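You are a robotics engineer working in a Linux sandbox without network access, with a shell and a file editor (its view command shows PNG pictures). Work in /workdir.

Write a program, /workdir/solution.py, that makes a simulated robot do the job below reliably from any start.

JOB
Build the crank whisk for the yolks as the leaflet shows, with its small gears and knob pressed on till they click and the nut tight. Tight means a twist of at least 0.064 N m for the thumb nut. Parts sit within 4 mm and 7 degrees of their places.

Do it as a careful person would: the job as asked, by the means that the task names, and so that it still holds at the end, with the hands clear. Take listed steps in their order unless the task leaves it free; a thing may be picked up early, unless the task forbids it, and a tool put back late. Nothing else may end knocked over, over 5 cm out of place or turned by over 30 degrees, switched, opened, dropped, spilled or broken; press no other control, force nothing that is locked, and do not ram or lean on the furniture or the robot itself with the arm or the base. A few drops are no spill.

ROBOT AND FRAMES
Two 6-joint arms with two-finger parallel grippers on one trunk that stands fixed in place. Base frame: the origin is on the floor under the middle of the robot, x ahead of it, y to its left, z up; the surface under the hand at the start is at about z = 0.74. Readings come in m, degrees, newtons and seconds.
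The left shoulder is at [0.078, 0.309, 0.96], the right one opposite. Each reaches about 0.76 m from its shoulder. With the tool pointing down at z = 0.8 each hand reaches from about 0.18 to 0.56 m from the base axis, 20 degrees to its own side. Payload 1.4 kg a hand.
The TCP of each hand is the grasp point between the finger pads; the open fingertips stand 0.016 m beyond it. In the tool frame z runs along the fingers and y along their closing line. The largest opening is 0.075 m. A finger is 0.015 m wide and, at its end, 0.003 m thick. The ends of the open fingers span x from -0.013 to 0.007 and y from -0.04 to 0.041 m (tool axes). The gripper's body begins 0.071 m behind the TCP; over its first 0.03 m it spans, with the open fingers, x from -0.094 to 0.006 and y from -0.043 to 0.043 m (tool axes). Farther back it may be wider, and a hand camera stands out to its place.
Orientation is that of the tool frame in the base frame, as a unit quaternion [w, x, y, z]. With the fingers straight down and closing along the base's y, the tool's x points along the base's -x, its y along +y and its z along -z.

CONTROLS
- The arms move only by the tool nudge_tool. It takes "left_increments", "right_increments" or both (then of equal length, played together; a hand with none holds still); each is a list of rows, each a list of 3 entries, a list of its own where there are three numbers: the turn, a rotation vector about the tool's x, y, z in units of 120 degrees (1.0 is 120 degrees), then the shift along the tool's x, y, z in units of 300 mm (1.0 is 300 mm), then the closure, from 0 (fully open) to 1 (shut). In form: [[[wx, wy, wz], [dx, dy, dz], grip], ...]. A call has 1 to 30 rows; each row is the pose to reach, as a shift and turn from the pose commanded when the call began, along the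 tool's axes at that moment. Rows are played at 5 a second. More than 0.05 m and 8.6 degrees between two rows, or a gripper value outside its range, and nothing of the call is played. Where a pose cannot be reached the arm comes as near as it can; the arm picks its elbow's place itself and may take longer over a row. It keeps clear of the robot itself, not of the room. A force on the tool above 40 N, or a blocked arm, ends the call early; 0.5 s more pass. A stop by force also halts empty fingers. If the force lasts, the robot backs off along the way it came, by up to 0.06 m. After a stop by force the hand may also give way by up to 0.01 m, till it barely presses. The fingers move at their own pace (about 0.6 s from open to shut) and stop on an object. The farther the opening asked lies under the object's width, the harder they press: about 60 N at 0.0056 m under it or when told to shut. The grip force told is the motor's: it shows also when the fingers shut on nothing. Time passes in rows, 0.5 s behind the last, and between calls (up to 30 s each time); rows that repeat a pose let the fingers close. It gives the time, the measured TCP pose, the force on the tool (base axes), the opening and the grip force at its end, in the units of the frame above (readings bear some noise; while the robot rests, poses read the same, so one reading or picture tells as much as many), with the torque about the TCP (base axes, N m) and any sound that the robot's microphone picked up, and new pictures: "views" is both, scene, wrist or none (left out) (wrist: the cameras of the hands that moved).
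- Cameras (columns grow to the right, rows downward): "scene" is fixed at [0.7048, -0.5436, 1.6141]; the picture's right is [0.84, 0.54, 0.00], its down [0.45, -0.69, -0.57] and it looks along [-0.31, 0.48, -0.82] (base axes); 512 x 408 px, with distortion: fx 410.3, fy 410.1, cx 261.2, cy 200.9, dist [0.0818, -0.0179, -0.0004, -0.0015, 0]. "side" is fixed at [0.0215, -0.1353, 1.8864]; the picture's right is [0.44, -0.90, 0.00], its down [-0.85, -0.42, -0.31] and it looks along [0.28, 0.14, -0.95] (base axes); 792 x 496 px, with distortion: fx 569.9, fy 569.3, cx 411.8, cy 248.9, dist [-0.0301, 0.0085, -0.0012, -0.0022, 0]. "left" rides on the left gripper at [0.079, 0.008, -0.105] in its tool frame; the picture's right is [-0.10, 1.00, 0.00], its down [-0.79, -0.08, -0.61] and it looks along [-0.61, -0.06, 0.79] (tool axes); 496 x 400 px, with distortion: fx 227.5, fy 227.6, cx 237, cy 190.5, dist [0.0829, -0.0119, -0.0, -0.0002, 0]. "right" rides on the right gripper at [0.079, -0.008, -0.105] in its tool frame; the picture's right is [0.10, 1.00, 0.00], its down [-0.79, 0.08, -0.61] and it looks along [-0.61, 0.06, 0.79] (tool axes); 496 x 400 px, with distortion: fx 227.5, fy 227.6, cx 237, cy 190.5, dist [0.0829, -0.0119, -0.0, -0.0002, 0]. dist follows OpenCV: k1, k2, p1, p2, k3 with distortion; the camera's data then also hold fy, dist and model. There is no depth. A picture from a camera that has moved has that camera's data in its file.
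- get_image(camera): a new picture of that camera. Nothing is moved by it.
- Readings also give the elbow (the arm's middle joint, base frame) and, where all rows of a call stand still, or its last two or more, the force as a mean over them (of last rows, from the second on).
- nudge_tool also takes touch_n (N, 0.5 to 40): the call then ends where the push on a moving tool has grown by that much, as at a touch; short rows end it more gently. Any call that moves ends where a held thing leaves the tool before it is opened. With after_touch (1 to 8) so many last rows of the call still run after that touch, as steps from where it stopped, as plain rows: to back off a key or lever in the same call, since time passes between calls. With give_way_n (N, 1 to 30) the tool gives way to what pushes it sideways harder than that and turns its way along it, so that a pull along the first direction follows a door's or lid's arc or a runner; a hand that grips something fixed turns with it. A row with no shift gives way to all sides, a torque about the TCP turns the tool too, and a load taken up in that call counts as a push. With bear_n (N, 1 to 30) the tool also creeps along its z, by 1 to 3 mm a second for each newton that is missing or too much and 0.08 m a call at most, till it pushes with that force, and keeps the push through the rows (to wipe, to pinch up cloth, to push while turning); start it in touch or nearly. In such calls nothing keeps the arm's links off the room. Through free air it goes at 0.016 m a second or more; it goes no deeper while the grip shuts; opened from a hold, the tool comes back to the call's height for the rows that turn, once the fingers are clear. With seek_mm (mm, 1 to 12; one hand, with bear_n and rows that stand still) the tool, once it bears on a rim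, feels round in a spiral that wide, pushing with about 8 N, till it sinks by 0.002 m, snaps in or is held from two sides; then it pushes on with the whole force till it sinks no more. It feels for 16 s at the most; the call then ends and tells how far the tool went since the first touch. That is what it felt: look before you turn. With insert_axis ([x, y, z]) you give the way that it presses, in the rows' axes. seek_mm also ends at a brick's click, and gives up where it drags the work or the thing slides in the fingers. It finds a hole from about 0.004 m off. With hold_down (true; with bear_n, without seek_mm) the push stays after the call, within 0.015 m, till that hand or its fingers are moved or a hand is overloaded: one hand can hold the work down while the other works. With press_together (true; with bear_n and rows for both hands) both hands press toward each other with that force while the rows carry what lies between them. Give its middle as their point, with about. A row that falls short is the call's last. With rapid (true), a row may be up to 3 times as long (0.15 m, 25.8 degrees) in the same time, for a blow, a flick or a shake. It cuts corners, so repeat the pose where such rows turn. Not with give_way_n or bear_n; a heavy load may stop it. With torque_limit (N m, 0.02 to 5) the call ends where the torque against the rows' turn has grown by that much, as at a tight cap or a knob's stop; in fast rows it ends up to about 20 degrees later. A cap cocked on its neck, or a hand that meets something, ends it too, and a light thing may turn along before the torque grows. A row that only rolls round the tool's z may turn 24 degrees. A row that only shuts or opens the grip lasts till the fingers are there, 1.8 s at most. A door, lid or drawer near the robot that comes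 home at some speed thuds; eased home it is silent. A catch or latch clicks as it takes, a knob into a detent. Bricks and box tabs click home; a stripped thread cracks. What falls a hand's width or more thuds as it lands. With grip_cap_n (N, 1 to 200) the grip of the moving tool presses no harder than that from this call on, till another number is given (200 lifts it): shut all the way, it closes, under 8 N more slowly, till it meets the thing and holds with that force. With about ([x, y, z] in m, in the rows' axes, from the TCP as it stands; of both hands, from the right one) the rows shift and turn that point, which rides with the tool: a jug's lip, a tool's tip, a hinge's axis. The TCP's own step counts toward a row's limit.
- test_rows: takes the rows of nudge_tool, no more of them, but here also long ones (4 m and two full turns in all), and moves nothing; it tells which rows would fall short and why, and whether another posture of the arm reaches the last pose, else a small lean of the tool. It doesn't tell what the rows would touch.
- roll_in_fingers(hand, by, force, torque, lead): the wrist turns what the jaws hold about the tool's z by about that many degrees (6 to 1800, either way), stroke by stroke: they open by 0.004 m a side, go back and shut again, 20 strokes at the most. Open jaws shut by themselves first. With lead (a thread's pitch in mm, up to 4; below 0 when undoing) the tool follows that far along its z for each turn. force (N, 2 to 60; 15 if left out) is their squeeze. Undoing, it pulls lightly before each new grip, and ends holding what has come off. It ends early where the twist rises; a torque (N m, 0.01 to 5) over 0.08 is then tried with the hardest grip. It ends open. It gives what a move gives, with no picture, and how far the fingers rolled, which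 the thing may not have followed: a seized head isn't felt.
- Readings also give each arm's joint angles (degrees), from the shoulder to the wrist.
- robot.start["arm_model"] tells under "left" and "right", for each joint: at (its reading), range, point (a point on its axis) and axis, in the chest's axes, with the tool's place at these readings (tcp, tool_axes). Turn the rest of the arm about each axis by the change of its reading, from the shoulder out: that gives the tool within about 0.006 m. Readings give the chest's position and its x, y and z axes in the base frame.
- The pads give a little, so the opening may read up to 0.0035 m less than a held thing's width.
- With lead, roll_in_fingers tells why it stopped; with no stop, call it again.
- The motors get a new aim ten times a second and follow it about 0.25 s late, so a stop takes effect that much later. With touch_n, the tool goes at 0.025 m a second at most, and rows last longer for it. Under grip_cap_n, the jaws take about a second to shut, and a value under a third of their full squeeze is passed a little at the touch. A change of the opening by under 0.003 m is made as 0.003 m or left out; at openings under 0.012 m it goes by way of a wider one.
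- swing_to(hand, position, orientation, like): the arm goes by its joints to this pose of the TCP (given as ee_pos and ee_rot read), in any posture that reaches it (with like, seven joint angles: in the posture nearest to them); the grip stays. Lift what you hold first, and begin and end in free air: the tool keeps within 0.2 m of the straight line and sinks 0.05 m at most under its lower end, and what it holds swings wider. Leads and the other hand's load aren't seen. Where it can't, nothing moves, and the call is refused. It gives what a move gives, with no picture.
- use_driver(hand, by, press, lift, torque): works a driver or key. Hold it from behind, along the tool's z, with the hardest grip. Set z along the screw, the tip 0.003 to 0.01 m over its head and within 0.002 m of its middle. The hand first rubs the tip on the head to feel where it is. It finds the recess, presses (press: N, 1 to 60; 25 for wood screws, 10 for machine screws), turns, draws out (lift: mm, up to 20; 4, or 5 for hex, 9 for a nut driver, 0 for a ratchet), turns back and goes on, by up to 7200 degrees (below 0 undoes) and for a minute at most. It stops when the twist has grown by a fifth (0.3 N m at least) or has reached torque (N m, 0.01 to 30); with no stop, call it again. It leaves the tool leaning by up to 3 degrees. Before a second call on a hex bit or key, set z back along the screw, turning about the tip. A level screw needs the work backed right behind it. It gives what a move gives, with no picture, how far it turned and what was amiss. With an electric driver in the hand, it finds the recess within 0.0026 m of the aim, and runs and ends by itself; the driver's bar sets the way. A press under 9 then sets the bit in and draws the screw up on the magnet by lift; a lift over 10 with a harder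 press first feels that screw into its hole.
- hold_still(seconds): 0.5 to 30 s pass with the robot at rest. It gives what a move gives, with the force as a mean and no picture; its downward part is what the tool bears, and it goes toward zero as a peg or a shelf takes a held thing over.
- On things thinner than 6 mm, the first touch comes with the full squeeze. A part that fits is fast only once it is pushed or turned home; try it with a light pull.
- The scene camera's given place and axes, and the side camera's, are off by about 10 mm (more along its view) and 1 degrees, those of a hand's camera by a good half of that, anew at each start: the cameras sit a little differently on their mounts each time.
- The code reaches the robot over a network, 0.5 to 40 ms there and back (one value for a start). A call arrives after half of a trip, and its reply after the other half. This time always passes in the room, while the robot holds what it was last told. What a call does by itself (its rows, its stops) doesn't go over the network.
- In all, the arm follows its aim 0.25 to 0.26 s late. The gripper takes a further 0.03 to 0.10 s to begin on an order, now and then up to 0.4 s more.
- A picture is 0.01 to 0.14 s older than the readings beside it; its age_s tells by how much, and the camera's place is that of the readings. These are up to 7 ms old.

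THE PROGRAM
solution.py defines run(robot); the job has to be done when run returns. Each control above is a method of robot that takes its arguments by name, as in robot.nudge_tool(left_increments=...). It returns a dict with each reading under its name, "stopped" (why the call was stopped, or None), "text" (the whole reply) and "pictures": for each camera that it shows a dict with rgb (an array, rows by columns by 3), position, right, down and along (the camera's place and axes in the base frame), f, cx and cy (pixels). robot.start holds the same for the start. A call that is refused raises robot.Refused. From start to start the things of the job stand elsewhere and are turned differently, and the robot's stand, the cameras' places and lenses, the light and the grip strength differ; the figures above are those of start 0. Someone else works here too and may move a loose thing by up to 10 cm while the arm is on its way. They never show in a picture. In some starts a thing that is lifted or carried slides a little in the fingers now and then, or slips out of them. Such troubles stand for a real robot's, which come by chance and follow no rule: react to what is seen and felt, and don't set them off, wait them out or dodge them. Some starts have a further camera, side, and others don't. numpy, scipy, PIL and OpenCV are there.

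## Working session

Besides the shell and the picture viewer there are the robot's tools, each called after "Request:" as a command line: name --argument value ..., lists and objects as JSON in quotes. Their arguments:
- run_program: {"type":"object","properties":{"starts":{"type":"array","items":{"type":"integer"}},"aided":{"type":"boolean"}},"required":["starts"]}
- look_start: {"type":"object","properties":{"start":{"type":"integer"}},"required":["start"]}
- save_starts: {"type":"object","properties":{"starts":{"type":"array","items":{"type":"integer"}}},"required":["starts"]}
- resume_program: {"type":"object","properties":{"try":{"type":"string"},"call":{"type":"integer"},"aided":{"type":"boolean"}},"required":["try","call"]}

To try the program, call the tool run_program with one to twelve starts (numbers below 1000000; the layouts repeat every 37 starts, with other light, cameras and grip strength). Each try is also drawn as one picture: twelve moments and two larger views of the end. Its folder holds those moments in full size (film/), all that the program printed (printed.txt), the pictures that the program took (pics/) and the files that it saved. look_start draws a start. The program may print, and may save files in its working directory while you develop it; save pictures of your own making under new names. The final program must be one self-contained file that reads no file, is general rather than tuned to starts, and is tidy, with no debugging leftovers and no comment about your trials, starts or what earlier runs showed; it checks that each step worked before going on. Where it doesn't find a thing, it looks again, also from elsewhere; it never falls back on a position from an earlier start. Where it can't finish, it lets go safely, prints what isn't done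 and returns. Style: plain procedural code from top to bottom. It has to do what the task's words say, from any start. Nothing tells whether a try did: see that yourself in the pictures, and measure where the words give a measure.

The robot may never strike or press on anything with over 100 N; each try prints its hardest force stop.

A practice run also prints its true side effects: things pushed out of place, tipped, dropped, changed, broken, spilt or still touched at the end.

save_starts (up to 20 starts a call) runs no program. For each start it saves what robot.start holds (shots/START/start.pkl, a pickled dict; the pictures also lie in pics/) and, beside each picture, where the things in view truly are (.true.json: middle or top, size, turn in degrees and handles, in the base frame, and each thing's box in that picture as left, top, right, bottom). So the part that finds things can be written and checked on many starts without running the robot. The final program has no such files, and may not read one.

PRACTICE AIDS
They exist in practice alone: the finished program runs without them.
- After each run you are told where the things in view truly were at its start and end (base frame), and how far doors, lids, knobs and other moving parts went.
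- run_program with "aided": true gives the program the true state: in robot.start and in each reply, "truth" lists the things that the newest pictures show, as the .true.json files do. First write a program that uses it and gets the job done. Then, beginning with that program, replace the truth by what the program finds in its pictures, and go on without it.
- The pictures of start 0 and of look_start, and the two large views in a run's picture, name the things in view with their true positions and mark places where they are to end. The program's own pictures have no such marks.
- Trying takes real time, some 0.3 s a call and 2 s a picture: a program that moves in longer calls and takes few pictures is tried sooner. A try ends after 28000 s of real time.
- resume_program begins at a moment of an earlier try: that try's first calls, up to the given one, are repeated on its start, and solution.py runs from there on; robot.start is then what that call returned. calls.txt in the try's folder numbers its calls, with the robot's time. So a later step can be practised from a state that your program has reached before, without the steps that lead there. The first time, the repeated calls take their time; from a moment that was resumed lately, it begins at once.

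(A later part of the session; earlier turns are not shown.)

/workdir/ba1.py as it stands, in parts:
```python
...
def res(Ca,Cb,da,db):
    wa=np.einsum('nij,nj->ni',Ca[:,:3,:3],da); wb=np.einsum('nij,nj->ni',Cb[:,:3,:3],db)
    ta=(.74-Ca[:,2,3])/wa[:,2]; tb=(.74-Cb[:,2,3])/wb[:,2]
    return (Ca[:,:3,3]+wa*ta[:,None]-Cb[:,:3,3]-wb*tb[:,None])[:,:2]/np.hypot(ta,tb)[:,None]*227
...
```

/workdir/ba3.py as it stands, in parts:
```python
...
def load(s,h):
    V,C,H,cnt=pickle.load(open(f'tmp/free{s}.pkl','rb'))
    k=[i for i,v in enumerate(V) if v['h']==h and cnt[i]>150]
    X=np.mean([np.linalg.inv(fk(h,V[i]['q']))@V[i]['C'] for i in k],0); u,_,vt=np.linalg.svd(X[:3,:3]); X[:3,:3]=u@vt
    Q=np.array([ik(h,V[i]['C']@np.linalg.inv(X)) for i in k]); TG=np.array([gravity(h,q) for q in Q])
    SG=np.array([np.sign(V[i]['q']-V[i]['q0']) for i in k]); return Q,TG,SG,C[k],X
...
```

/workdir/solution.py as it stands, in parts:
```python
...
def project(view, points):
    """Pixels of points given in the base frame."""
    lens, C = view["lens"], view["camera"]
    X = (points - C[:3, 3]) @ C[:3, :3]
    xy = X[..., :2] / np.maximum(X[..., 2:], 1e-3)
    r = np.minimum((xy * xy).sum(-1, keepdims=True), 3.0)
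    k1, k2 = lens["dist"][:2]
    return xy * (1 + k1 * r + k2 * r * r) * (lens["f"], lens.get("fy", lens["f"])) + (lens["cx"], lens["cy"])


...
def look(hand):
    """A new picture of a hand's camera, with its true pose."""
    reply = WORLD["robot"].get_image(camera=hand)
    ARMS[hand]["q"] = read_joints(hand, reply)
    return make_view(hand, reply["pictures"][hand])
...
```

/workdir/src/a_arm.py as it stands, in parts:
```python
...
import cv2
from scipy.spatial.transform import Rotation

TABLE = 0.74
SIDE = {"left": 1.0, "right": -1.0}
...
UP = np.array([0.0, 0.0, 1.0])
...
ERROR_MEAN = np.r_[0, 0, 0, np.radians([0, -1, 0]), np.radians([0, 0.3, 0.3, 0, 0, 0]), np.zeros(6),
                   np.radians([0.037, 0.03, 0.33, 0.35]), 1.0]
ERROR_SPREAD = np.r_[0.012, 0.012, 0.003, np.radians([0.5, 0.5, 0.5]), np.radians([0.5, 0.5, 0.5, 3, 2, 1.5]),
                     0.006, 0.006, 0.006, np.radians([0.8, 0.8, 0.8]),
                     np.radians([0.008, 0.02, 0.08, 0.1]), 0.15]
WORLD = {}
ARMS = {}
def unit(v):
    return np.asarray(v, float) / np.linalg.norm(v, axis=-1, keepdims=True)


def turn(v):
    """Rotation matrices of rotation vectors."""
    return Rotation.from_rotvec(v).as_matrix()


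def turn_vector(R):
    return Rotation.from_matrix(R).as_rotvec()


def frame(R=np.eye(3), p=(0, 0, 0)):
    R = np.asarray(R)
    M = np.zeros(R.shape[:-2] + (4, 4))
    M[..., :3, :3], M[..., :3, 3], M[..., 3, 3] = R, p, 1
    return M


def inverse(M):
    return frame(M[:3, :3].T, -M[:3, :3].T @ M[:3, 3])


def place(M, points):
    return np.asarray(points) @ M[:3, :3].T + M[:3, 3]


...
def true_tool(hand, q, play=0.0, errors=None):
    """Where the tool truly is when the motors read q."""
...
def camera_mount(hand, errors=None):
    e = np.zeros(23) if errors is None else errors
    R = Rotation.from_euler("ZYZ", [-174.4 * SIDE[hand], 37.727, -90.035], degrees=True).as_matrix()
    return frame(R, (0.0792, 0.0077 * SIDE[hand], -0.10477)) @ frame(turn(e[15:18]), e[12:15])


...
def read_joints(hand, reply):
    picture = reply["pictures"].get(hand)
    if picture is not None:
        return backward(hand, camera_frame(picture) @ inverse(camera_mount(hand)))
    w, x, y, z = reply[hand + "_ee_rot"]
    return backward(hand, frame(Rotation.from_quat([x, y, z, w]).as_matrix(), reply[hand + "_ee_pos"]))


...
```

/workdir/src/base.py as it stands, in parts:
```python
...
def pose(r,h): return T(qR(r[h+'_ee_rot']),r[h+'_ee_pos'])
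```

View /workdir/tmp/a.png

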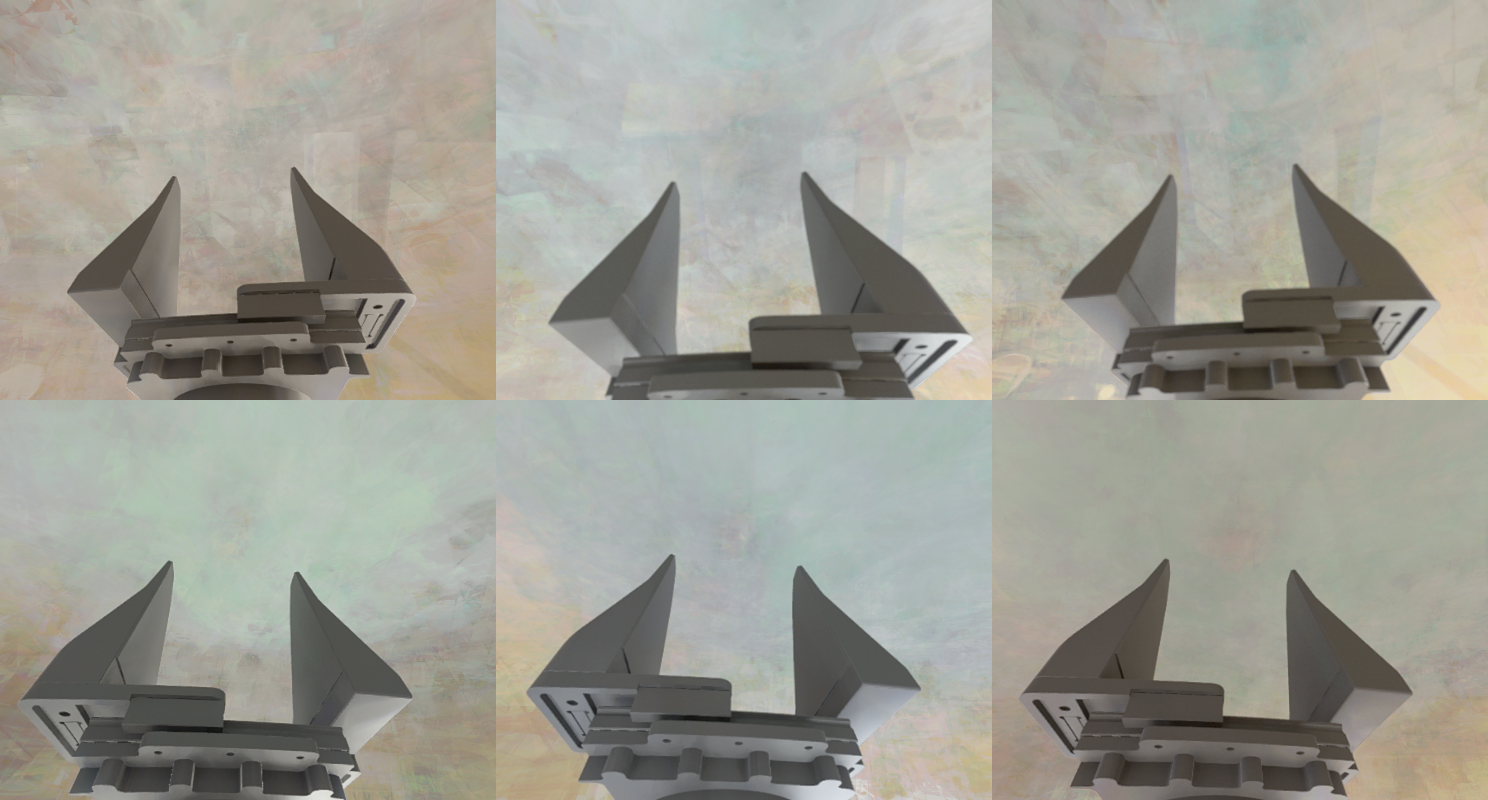

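View /workdir/tmp/b.png

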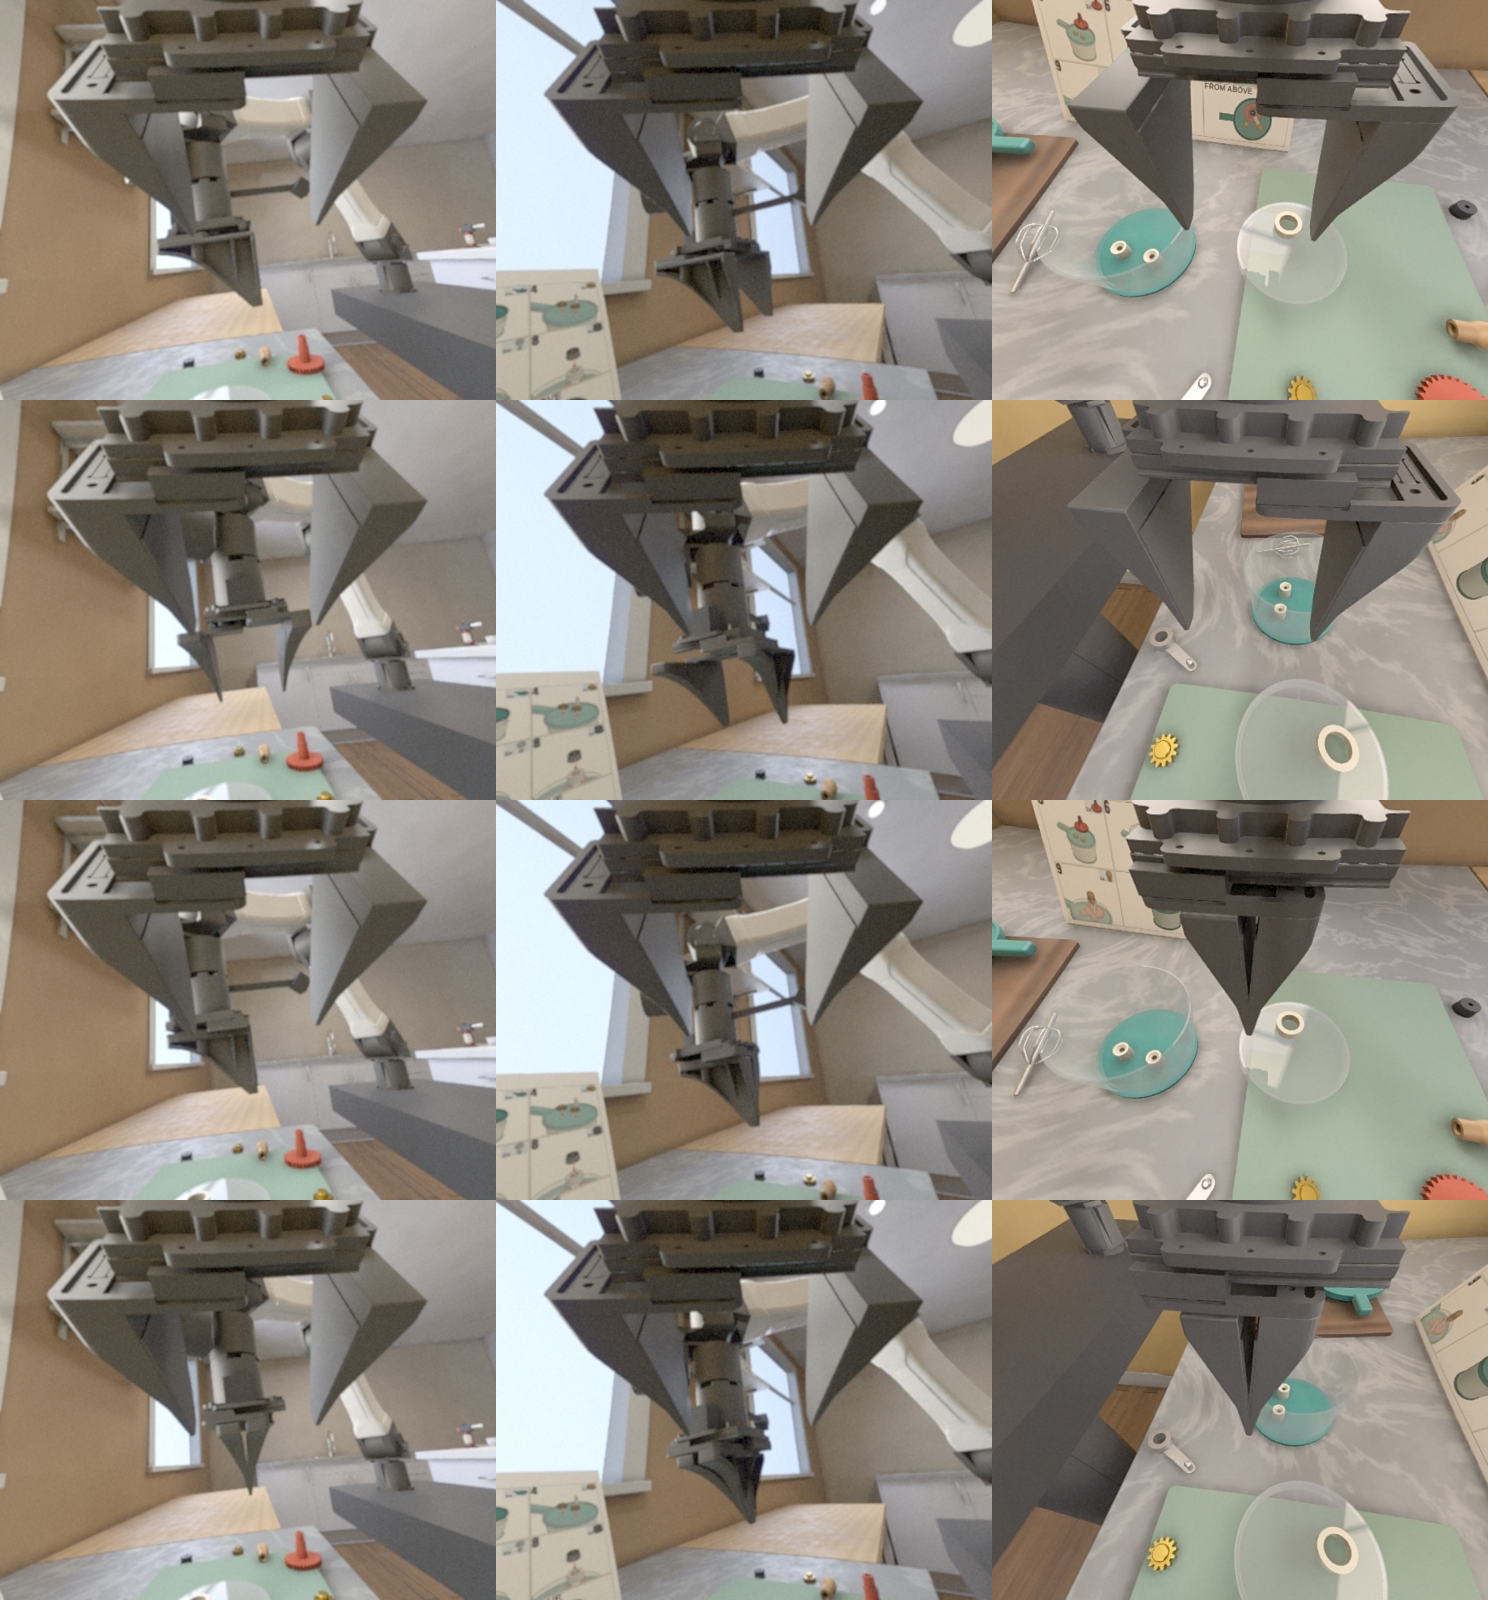

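```bash
cd /workdir && cat > src/b_calib.py <<'E'


def project(view, points):
    """Pixels of points given in the base frame."""
    lens, C = view["lens"], view["camera"]
    X = (points - C[:3, 3]) @ C[:3, :3]
    xy = X[..., :2] / np.maximum(X[..., 2:], 1e-3)
    r = np.minimum((xy * xy).sum(-1, keepdims=True), 3.0)
    k1, k2 = lens["dist"][:2]
    return xy * (1 + k1 * r + k2 * r * r) * (lens["f"], lens["fy"]) + (lens["cx"], lens["cy"])


def rays(view, pixels):
    """Directions in the base frame of the rays through pixels."""
    lens = view["lens"]
    seen = (np.asarray(pixels, float) - (lens["cx"], lens["cy"])) / (lens["f"], lens["fy"])
    xy, (k1, k2) = seen, lens["dist"][:2]
    for _ in range(8):
        r = (xy * xy).sum(-1, keepdims=True)
        xy = seen / (1 + k1 * r + k2 * r * r)
    return unit(np.concatenate([xy, np.ones_like(xy[..., :1])], -1)) @ view["camera"][:3, :3].T


def on_level(view, pixels, z):
    d, eye = rays(view, pixels), view["camera"][:3, 3]
    return eye + d * (z - eye[2]) / np.minimum(d[..., 2:], -1e-3)


def sample(image, pixels):
    pixels = np.asarray(pixels, np.float32)
    flat = pixels.reshape(-1, 2)
    padded = np.pad(flat, ((0, 1024 - len(flat) % 1024), (0, 0)))
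    values = cv2.remap(image, padded.reshape(-1, 1024, 2), None, cv2.INTER_LINEAR)
    return values.reshape((-1,) + image.shape[2:])[:len(flat)].reshape(pixels.shape[:-1] + image.shape[2:])


def make_view(hand, picture):
    arm = ARMS[hand]
    view = dict(hand=hand, rgb=picture["rgb"], lens={k: picture[k] for k in ("f", "fy", "cx", "cy", "dist")},
                q=arm["q"].copy(), play=arm["play"].copy(), gap=arm["gap"])
    locate_view(view)
    return view


def locate_view(view):
    hand = view["hand"]
    view["tool"] = true_tool(hand, view["q"], view["play"])
    view["camera"] = view["tool"] @ camera_mount(hand, ARMS[hand]["errors"])


def look(hand):
    """A new picture of a hand's camera, with its true pose."""
    reply = WORLD["robot"].get_image(camera=hand)
    ARMS[hand]["q"] = read_joints(hand, reply)
    return make_view(hand, reply["pictures"][hand])


def table_features(view):
    """Features of the bare table top in a picture laid flat, as rays in the camera's frame."""
    C = view["camera"]
    height = C[2, 3] - TABLE
    step = height / 260
    axis = step * np.arange(-450, 450)
    grid = np.stack(np.broadcast_arrays(C[0, 3] + axis[None], C[1, 3] + axis[:, None], TABLE), -1)
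    coarse = grid[::10, ::10]
    seen = sample(view["clear"], project(view, coarse)) > 0.99
    seen &= np.linalg.norm(coarse - C[:3, 3], axis=-1) < 2 * height
    rows, columns = np.nonzero(seen)
    if len(rows) < 30:
        return None
    grid = grid[10 * rows.min():10 * rows.max() + 10, 10 * columns.min():10 * columns.max() + 10]
    pixels = project(view, grid)
    colour = np.log(sample(view["rgb"], pixels).astype(np.float32) + 8)
    grey = colour.mean(-1)
    tint = cv2.GaussianBlur(colour - grey[..., None], (0, 0), 1.5)
    bare = (sample(view["clear"], pixels) > 0.99) & (np.linalg.norm(grid - C[:3, 3], axis=-1) < 2 * height)
    bare &= (np.abs(tint).max(-1) < 0.22) & (np.abs(tint[..., 1]) < 0.06) & (grey > np.log(45))
    bare = cv2.erode(bare.astype(np.uint8), np.ones((7, 7)))
    weight = bare.astype(np.float32)
    smooth = cv2.GaussianBlur(grey * weight, (0, 0), 8) / (cv2.GaussianBlur(weight, (0, 0), 8) + 1e-4)
    grain = np.clip(128 + 500 * (grey - smooth) * weight, 0, 255).astype(np.uint8)
    sift = cv2.SIFT_create(700, contrastThreshold=0.02, enable_precise_upscale=True)
    spots, codes = sift.detectAndCompute(grain, cv2.erode(bare, np.ones((7, 7))))
    if len(spots) < 12:
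        return None
    points = grid[0, 0] + step * np.array([s.pt + (0,) for s in spots])
    return dict(points=points[:, :2], codes=codes, rays=unit((points - C[:3, 3]) @ C[:3, :3]), step=step)


def match_features(a, b):
    """Pairs of rays of two pictures that meet on the table."""
    near = np.linalg.norm(a["points"][:, None] - b["points"][None], axis=-1) < 0.08
    if near.any(1).sum() < 12:
        return None
    unlike = (a["codes"] ** 2).sum(1)[:, None] + (b["codes"] ** 2).sum(1) - 2 * a["codes"] @ b["codes"].T
    best = np.argsort(unlike, 1)[:, :2]
    index = np.arange(len(best))
    good = near[index, best[:, 0]] & (unlike[index, best[:, 0]] < 0.56 * unlike[index, best[:, 1]])
    i, j = index[good], best[good, 0]
    if len(i) < 10:
        return None
    H, fits = cv2.findHomography(1000 * a["points"][i], 1000 * b["points"][j], cv2.RANSAC,
                                 1300 * max(a["step"], b["step"]))
    if H is None or fits.sum() < 10:
        return None
    keep = np.flatnonzero(fits)
    keep = keep[np.linspace(0, len(keep) - 1, min(len(keep), 30)).astype(int)]
    return a["rays"][i[keep]], b["rays"][j[keep]]


def nudged(M, twist):
    """Poses shifted by the first half of a twist and turned in place by its second half."""
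    return frame(turn(twist[..., 3:]) @ M[..., :3, :3], M[..., :3, 3] + twist[..., :3])


def twist_between(A, B):
    return np.concatenate([B[..., :3, 3] - A[..., :3, 3],
                           turn_vector(B[..., :3, :3] @ np.swapaxes(A[..., :3, :3], -1, -2))], -1)


def table_hits(cameras, directions):
    """Where rays meet the table, their lengths, and how a camera's twist moves these points."""
    d = np.einsum("nij,nj->ni", cameras[:, :3, :3], directions)
    length = (TABLE - cameras[:, 2, 3]) / d[:, 2]
    slide = np.eye(3)[:2] - (d[:, :2] / d[:, 2:])[:, :, None] * UP
    swing = np.cross(np.eye(3), (d * length[:, None])[:, None]).transpose(0, 2, 1)
    return cameras[:, :2, 3] + d[:, :2] * length[:, None], length, np.concatenate([slide, slide @ swing], -1)


def calibrate(views):
    """Fit both arms' errors so that all pictures agree on the table's grain. Returns the misfit in pixels."""
    for view in views:
        if "features" not in view:
            view["features"] = table_features(view)
    views = [v for v in views if v["features"] is not None]
    links = []
    for i, view in enumerate(views):
        known = view.setdefault("matches", {})
        for j, other in enumerate(views[:i]):
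            if id(other) not in known:
                known[id(other)] = match_features(view["features"], other["features"])
            if known[id(other)] is not None:
                links += [(i, j, a, b) for a, b in zip(*known[id(other)])]
    if len(links) < 100:
        return np.inf
    first, second, first_rays, second_rays = map(np.array, zip(*links))
    n = len(views)
    q, play = np.array([v["q"] for v in views]), np.array([v["play"] for v in views])
    owned = {hand: np.array([v["hand"] == hand for v in views]) for hand in SIDE}
    spread = np.r_[ERROR_SPREAD, ERROR_SPREAD, np.tile([3e-4] * 3 + [8e-4] * 3, n)]
    mean = np.r_[ERROR_MEAN, ERROR_MEAN, np.zeros(6 * n)]
    x = np.r_[ARMS["left"]["errors"], ARMS["right"]["errors"], np.zeros(6 * n)]
    columns = np.concatenate([6 * first[:, None] + np.arange(6), 6 * second[:, None] + np.arange(6)], 1)
    for tolerance in (20, 5, 2, 1, 0.5, 0.5, 0.5):
        cameras, chain = np.zeros((n, 4, 4)), np.zeros((n, 6, 46))
        normal, slope = np.eye(len(x)), (x - mean) / spread
        for at, hand in zip((0, 23), SIDE):
            mine, e = owned[hand], x[at:at + 23]
            if mine.any():
                poses = [true_tool(hand, q[mine], play[mine], e + d) @ camera_mount(hand, e + d)
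                         for d in np.r_[np.zeros((1, 23)), 1e-6 * np.eye(23)]]
                cameras[mine] = poses[0]
                chain[mine, :, at:at + 23] = np.stack([twist_between(poses[0], M) for M in poses[1:]], -1) / 1e-6
            if "mount" in ARMS[hand]:
                seen, weight = ARMS[hand]["mount"]
                block, scale = slice(at + 12, at + 18), ERROR_SPREAD[12:18]
                normal[block, block] += weight * scale * scale[:, None]
                slope[block] += scale * (weight @ (e[12:18] - seen))
        cameras = nudged(cameras, x[46:].reshape(n, 6))
        a, length_a, moves_a = table_hits(cameras[first], first_rays)
        b, length_b, moves_b = table_hits(cameras[second], second_rays)
        pixel = np.hypot(length_a, length_b) / 227
        misfit = np.linalg.norm(a - b, axis=1) / pixel
        weight = 2 / pixel / np.hypot(1, misfit / tolerance)
        entries = np.concatenate([moves_a, -moves_b], -1) * weight[:, None, None]
        J = csr_matrix((entries.ravel(), columns.repeat(2, 0).ravel(), np.arange(0, entries.size + 1, 12)),
                       shape=(2 * len(a), 6 * n))
        G = np.c_[chain.reshape(-1, 46), np.eye(6 * n)] * spread
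        normal += G.T @ ((J.T @ J) @ G)
        slope += G.T @ (J.T @ ((a - b) * weight[:, None]).ravel())
        x = x - spread * np.linalg.solve(normal, slope)
    ARMS["left"]["errors"], ARMS["right"]["errors"] = x[:23], x[23:46]
    WORLD["doubt"] = np.linalg.inv(normal)[:46, :46] * spread[:46] * spread[:46, None]
    for view, twist in zip(views, x[46:].reshape(n, 6)):
        locate_view(view)
        view["camera"] = nudged(view["camera"], twist)
    return float(np.median(misfit))
E
sed -i 's/^from scipy.spatial.transform import Rotation/from scipy.sparse import csr_matrix\nfrom scipy.spatial.transform import Rotation/' src/a_arm.py
cat > dev.py <<'E'
import glob,pickle,time,sys,os
for _f in sorted(glob.glob('/workdir/src/[a-y]_*.py')): exec(compile(open(_f).read(),_f,'exec'))
np.set_printoptions(precision=2,suppress=True,linewidth=170)
def reset():
    for h in SIDE: ARMS[h]=dict(errors=ERROR_MEAN.copy(),held=None)
def bgr(im): return cv2.cvtColor(im,cv2.COLOR_RGB2BGR)
def tile(ims,cols,path='/workdir/tmp/a.png'):
    H=max(i.shape[0] for i in ims); W=max(i.shape[1] for i in ims); rows=(len(ims)+cols-1)//cols
    M=np.zeros((rows*H,cols*W,3),np.uint8)
    for k,i in enumerate(ims): M[k//cols*H:k//cols*H+i.shape[0],k%cols*W:k%cols*W+i.shape[1]]=i if i.ndim==3 else i[...,None]
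    cv2.imwrite(path,bgr(M))
def show_err(h):
    e=ARMS[h]['errors']; sc=np.r_[[1000]*3,[57.3]*9,[1000]*3,[57.3]*7,1]; at=0 if h=='left' else 23
    print(h,e*sc); print('  +-',np.sqrt(np.diag(WORLD['doubt']))[at:at+23]*sc)
E
cat > t.py <<'E'
from dev import *
for s in (11,28,35):
    V,tr=pickle.load(open(f'runs/006_start{s}/log.pkl','rb')); reset()
    for h in SIDE:
        m=np.percentile(np.stack([v['rgb'].mean(-1) for v in V if v['hand']==h and v['gap']>.07]),60,axis=0)
        gm=m<60; gm[270:]=1; gm[:140]=0
        for v in V:
            if v['hand']==h: locate_view(v); v['clear']=1-cv2.dilate(gm.astype(np.float32),np.ones((11,11)))
    U=[v for v in V if v['tag'] not in('gripper','own')]
    t=time.time(); print(s,calibrate(U),time.time()-t, [sum(m is not None for m in v.get('matches',{}).values()) for v in U])
    show_err('left'); show_err('right')
    for v in V:
        if v['tag'] in('gripper','own') or v['features'] is None: locate_view(v)
        v.pop('matches',0); v.pop('features',0)
    pickle.dump((V,tr,{h:ARMS[h]['errors'] for h in SIDE}),open(f'tmp/cal{s}.pkl','wb'))
E
python3 t.py
```

```text
11 0.21950285935882985 21.394338130950928 [0, 1, 2, 2, 3, 3, 5, 2, 4, 5, 2, 3, 5, 4, 0, 1, 2, 9, 5, 5, 9, 6, 12, 4, 8, 14, 10, 9, 15, 11, 10, 6, 7, 11, 8, 4, 6, 7, 6, 8, 6, 2, 4, 4, 10, 4, 7, 10, 12, 9, 5, 0, 1, 1, 11, 4, 1, 2, 0, 7, 3, 0]
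left [ 3.11 -0.09  0.05  0.04 -0.76  0.02  0.02  0.04  0.27 -2.07 -1.13  1.61  1.48 -0.95 -9.66  0.4   0.45 -0.32  0.04  0.03  0.32  0.4   1.12]
  +- [8.81 8.49 0.55 0.02 0.04 0.42 0.42 0.13 0.09 0.06 0.03 0.68 1.55 0.29 0.3  0.02 0.42 0.54 0.01 0.02 0.04 0.08 0.06]
right [-3.11  0.09 -0.85 -0.06 -0.89  0.03  0.03  0.32 -0.22 -2.21 -1.44  0.02  2.19  1.32 -1.02  0.28  0.09 -0.05  0.04  0.02  0.32  0.38  0.97]
  +- [8.81 8.49 0.7  0.04 0.06 0.42 0.42 0.16 0.11 0.09 0.04 0.68 1.47 0.36 0.35 0.03 0.42 0.54 0.01 0.02 0.05 0.09 0.08]
28 0.2332683565175499 20.141671895980835 [0, 1, 1, 2, 4, 3, 3, 1, 3, 7, 0, 3, 6, 1, 0, 1, 2, 11, 4, 8, 9, 9, 15, 8, 13, 13, 13, 9, 17, 10, 7, 0, 1, 5, 3, 8, 9, 7, 0, 1, 0, 1, 8, 7, 13, 2, 6, 8, 10, 4, 9, 10, 14, 0, 3, 4, 1, 2]
left [ 3.78 -0.5  -3.22 -0.   -0.7   0.06  0.06  0.11  0.34  2.76 -0.13 -1.19 -1.77 -5.17  3.34  0.16 -0.31  0.27  0.04  0.04  0.42  0.41  1.12]
  +- [8.81 8.49 0.78 0.03 0.06 0.42 0.42 0.15 0.13 0.11 0.03 0.68 1.5  0.36 0.34 0.03 0.42 0.54 0.01 0.02 0.05 0.09 0.07]
right [-3.78  0.5  -1.55 -0.01 -1.2   0.01  0.01  0.45  0.5   0.92  0.05 -0.74 -0.63  3.6   0.11 -0.22 -0.38 -0.    0.04  0.02  0.4   0.38  1.11]
  +- [8.81 8.49 0.74 0.03 0.05 0.42 0.42 0.15 0.11 0.09 0.03 0.69 1.44 0.33 0.33 0.03 0.42 0.54 0.01 0.02 0.04 0.09 0.07]
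35 0.3064732607312265 24.037533283233643 [0, 1, 2, 2, 3, 4, 5, 1, 2, 4, 0, 4, 3, 0, 0, 1, 2, 5, 4, 5, 7, 9, 13, 1, 11, 7, 5, 7, 8, 12, 11, 5, 9, 2, 5, 4, 3, 9, 4, 9, 3, 1, 0, 2, 1, 4, 5, 7, 0, 0, 8, 5, 1, 4, 6, 7, 4, 8, 5, 4, 4, 2, 7, 0, 0, 0]
left [-13.19   0.46   1.18  -0.11  -0.88  -0.13  -0.12   0.66  -0.32  -3.69   0.48   2.4   -3.88  -1.55  -3.93  -0.29   0.43  -0.35   0.04   0.01   0.23   0.39   1.03]
  +- [8.81 8.49 0.8  0.03 0.06 0.42 0.42 0.17 0.12 0.1  0.03 0.68 1.52 0.37 0.39 0.03 0.42 0.54 0.01 0.02 0.05 0.09 0.07]
right [13.19 -0.46 -2.09 -0.13 -0.55 -0.09 -0.09  0.18 -0.04  2.76 -0.19  1.63 -0.84  2.28 -0.67  0.42  0.07 -0.49  0.03  0.02  0.38  0.4   1.01]
  +- [8.81 8.49 0.62 0.03 0.05 0.42 0.42 0.15 0.11 0.08 0.03 0.69 1.46 0.32 0.34 0.03 0.42 0.54 0.01 0.02 0.05 0.09 0.07]
```

```bash
cd /workdir && cat > t.py <<'E'
from dev import *
V,tr,E=pickle.load(open('tmp/cal35.pkl','rb'))
def zoom(im,x0,y0,x1,y1,k,gamma=.55):
    c=cv2.resize((255*(im[y0:y1,x0:x1]/255)**gamma).astype(np.uint8),None,fx=k,fy=k,interpolation=cv2.INTER_CUBIC)
    for x in range((x0+9)//10*10,x1,10):
        cv2.line(c,(int((x-x0+.5)*k),0),(int((x-x0+.5)*k),6),(255,0,0)); 
        if x%20==0: cv2.putText(c,str(x),(int((x-x0)*k)-10,18),0,.35,(255,0,0))
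    for y in range((y0+9)//10*10,y1,10):
        cv2.line(c,(0,int((y-y0+.5)*k)),(6,int((y-y0+.5)*k)),(255,0,0)); cv2.putText(c,str(y),(8,int((y-y0)*k)+6),0,.35,(255,0,0))
    return c
m=np.percentile(np.stack([v['rgb'] for v in V if v['hand']=='right' and v['gap']>.07]),60,axis=0)
c=[v['rgb'] for v in V if v['tag']=='own']
tile([zoom(m,20,150,430,370,4),zoom(c[2],20,150,430,370,4)],1)
E
python3 t.py
```

```text
(no output)
```

View /workdir/tmp/a.png

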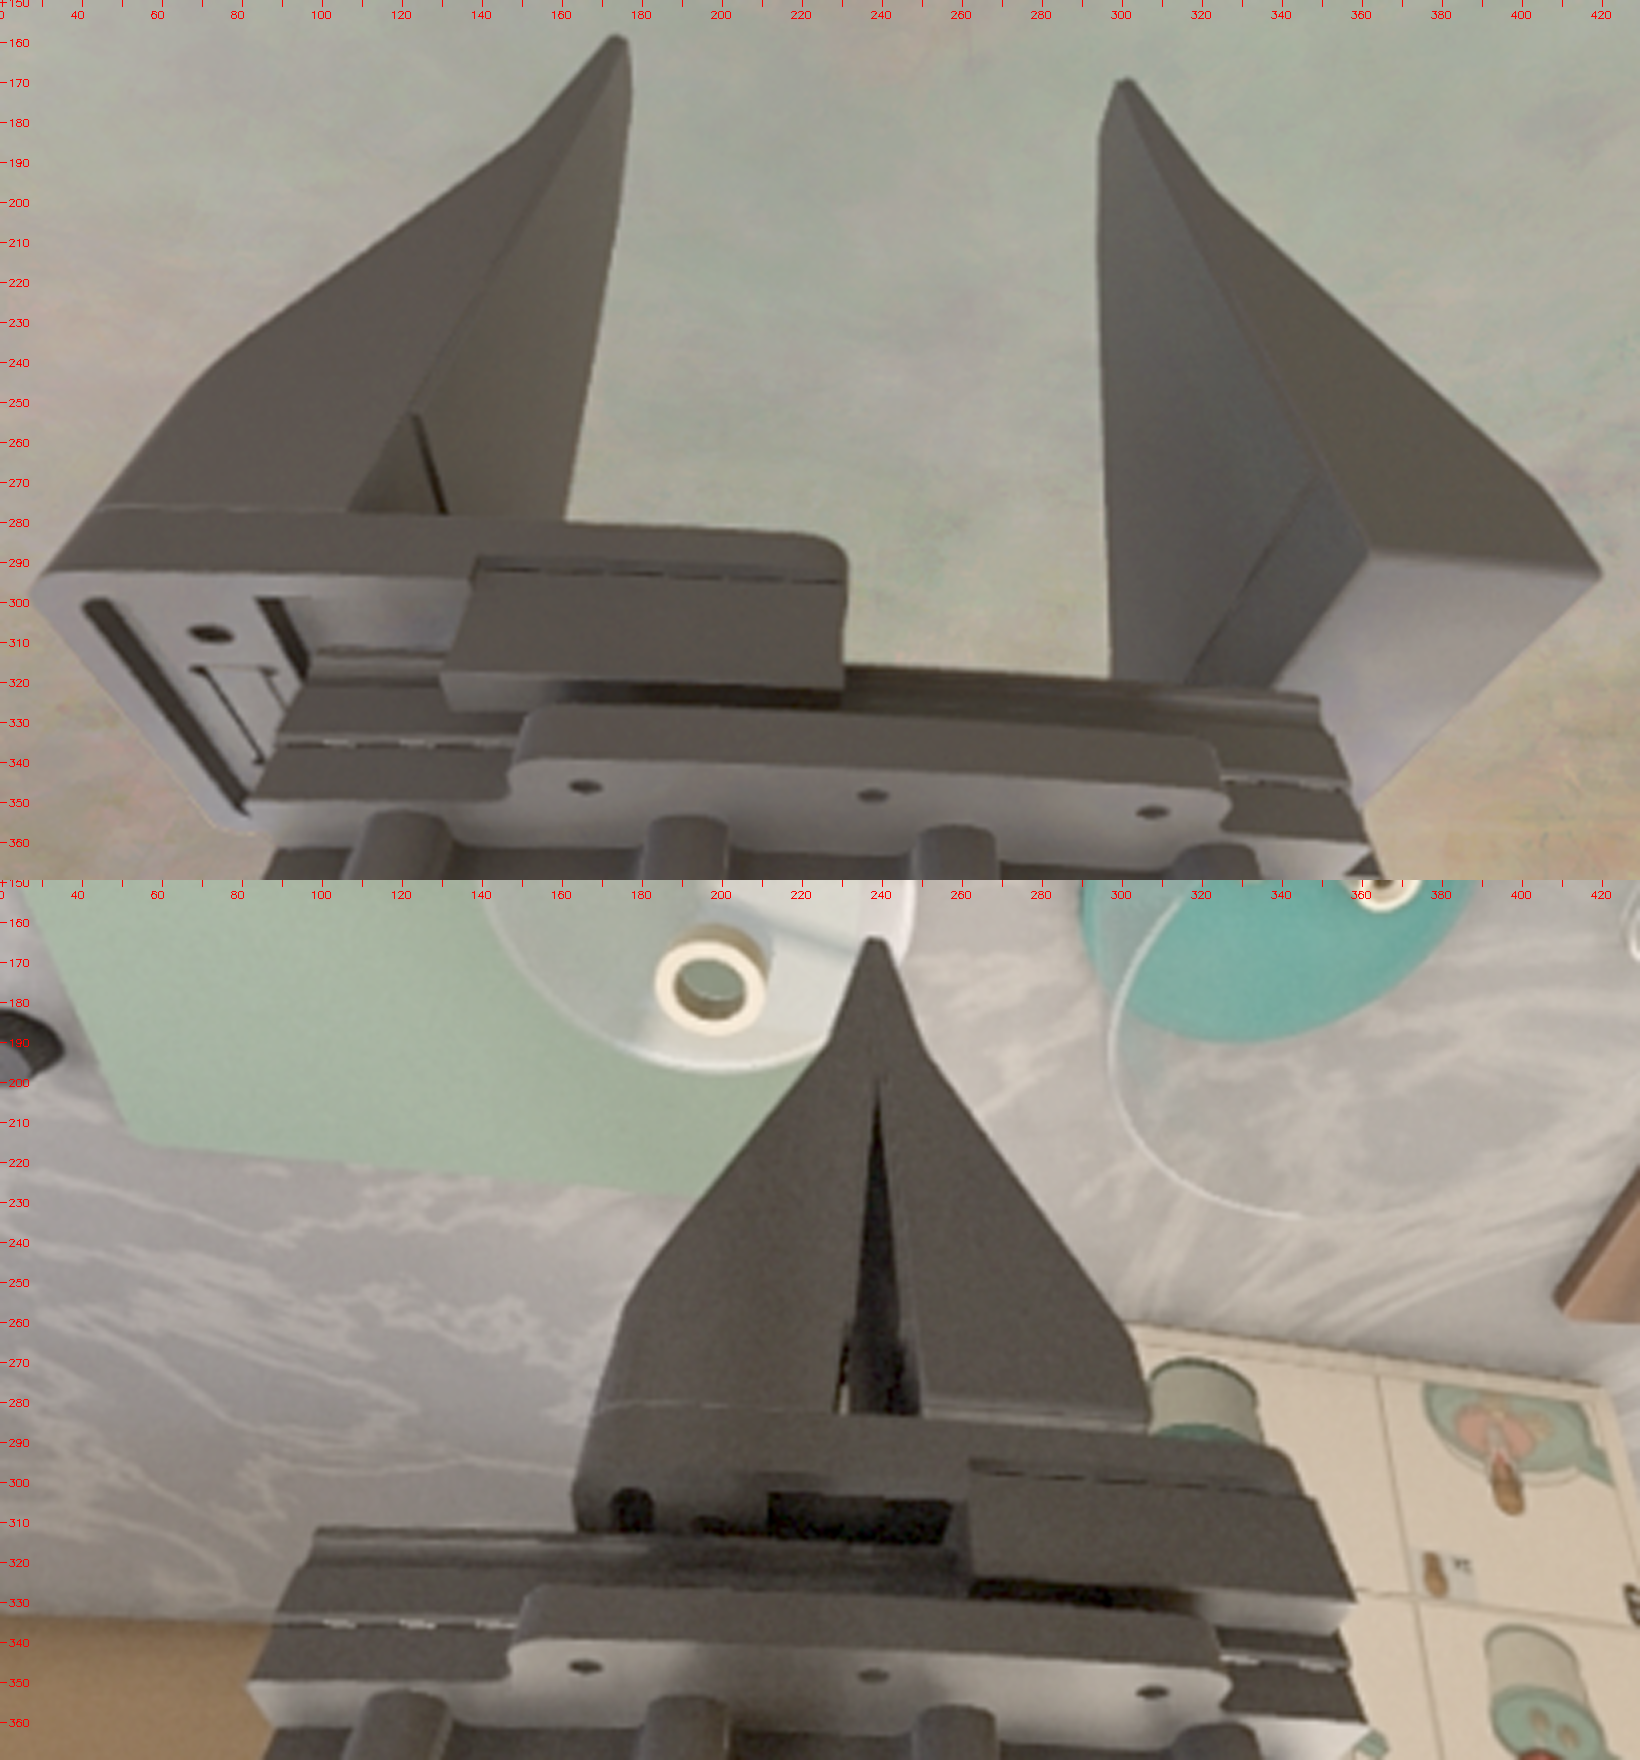

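```bash
cd /workdir && cat > t.py <<'E'
from dev import *
V,tr,E=pickle.load(open('tmp/cal35.pkl','rb'))
v=dict(lens=[v for v in V if v['hand']=='right'][0]['lens'],camera=camera_mount('right',E['right']))
print(v['camera'][:3,3]*1000)
def tri(eyes,ds):
    A=sum(np.eye(3)-np.outer(d,d) for d in ds); b=sum((np.eye(3)-np.outer(d,d))@e for e,d in zip(eyes,ds)); p=np.linalg.solve(A,b)
    return p,max(np.linalg.norm(np.cross(p-e,d)) for e,d in zip(eyes,ds))
e=v['camera'][:3,3]
for n,s,a,b in [('tip',-1,(172,158.5),(235.5,164.5)),('k1',-1,(150,185),(226.5,192)),('k2',-1,(70,243),(178,252)),('bt',-1,(43.5,277),(168,281)),('bc',-1,(28.5,296),(163,303)),('notch',-1,(138,289),(262,294)),('rack',-1,(230,322),(358,330)),
 ('tip',1,(303,169.5),(240.5,164.5)),('k1',1,(324,197),(251,192)),('k2',1,(404,270),(301,263))]:
    p,r=tri([e-[0,s*.0375,0],e],[rays(v,a),rays(v,b)]); print(n,s,p*1000,round(r*1000,2))
# on inner plane
for s,px in [(-1,(175.5,159)),(-1,(177.5,171)),(-1,(175,200)),(-1,(161,279)),(1,(299,170)),(1,(294.7,183)),(1,(294,210)),(1,(297.5,317))]:
    d=rays(v,px); p=e+d*(s*.0375-e[1])/d[1]; print(s,px,p*1000)
# side views of the right gripper
reset()
for h in SIDE: ARMS[h]['errors']=E[h]
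ims=[]
G=[x for x in V if x['tag']=='gripper']
for g in (G[0],G[1],G[4],G[2],G[6],G[5]):
    T=true_tool('right',*g['other'][:2]); side=g is G[2] or g is G[6]
    a,z=np.meshgrid(np.arange(-140,140,.5)/1000,np.arange(-250,40,.5)/1000)
    cam=inverse(T)@g['camera']; y=np.sign(cam[1,3])*g['other'][2]/2
    P=np.stack([a*0-.044*0,a,z],-1) if side else np.stack([a,a*0+y,z],-1)
    im=(255*(sample(g['rgb'],project(g,place(T,P)))/255)**.55).astype(np.uint8); print(cam[:3,3]*1000)
    for k in range(-140,140,20):
        for j in range(-240,40,20): cv2.circle(im,((k+140)*2,(j+250)*2),1,(255,0,0) if k and j else (0,255,0),-1)
    ims.append(im)
tile(ims,3)
E
python3 t.py
```

```text
[  77.73   -8.4  -106.7 ]
tip -1 [ 7.31 -2.38 11.76] 0.05
k1 -1 [  7.36  -6.67 -15.74] 0.1
k2 -1 [  5.72 -23.12 -51.86] 0.58
bt -1 [  4.92 -23.96 -63.68] 0.04
bc -1 [  5.22 -23.61 -70.36] 0.5
notch -1 [  9.45   6.51 -69.  ] 0.19
rack -1 [  7.39  34.42 -76.16] 0.18
tip 1 [9.11 0.45 9.78] 0.21
k1 1 [  8.64   5.67 -15.23] 0.35
k2 1 [  9.07  22.05 -55.58] 0.39
-1 (175.5, 159) [  8.05 -37.5   10.24]
-1 (177.5, 171) [ -2.03 -37.5   13.09]
-1 (175, 200) [-16.44 -37.5    2.28]
-1 (161, 279) [-39.98 -37.5  -36.14]
1 (299, 170) [ 5.89 37.5  14.65]
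1 (294.7, 183) [-4.2 37.5 14.8]
1 (294, 210) [-15.97  37.5    1.66]
1 (297.5, 317) [-48.59  37.5  -47.64]
[ -1.81 303.28 -37.04]
[143.12 261.54 -34.22]
[  0.3  302.01 -29.91]
[-303.16   -2.9   -34.05]
[-301.26    1.01  -32.57]
[145.1  260.67 -32.06]
```

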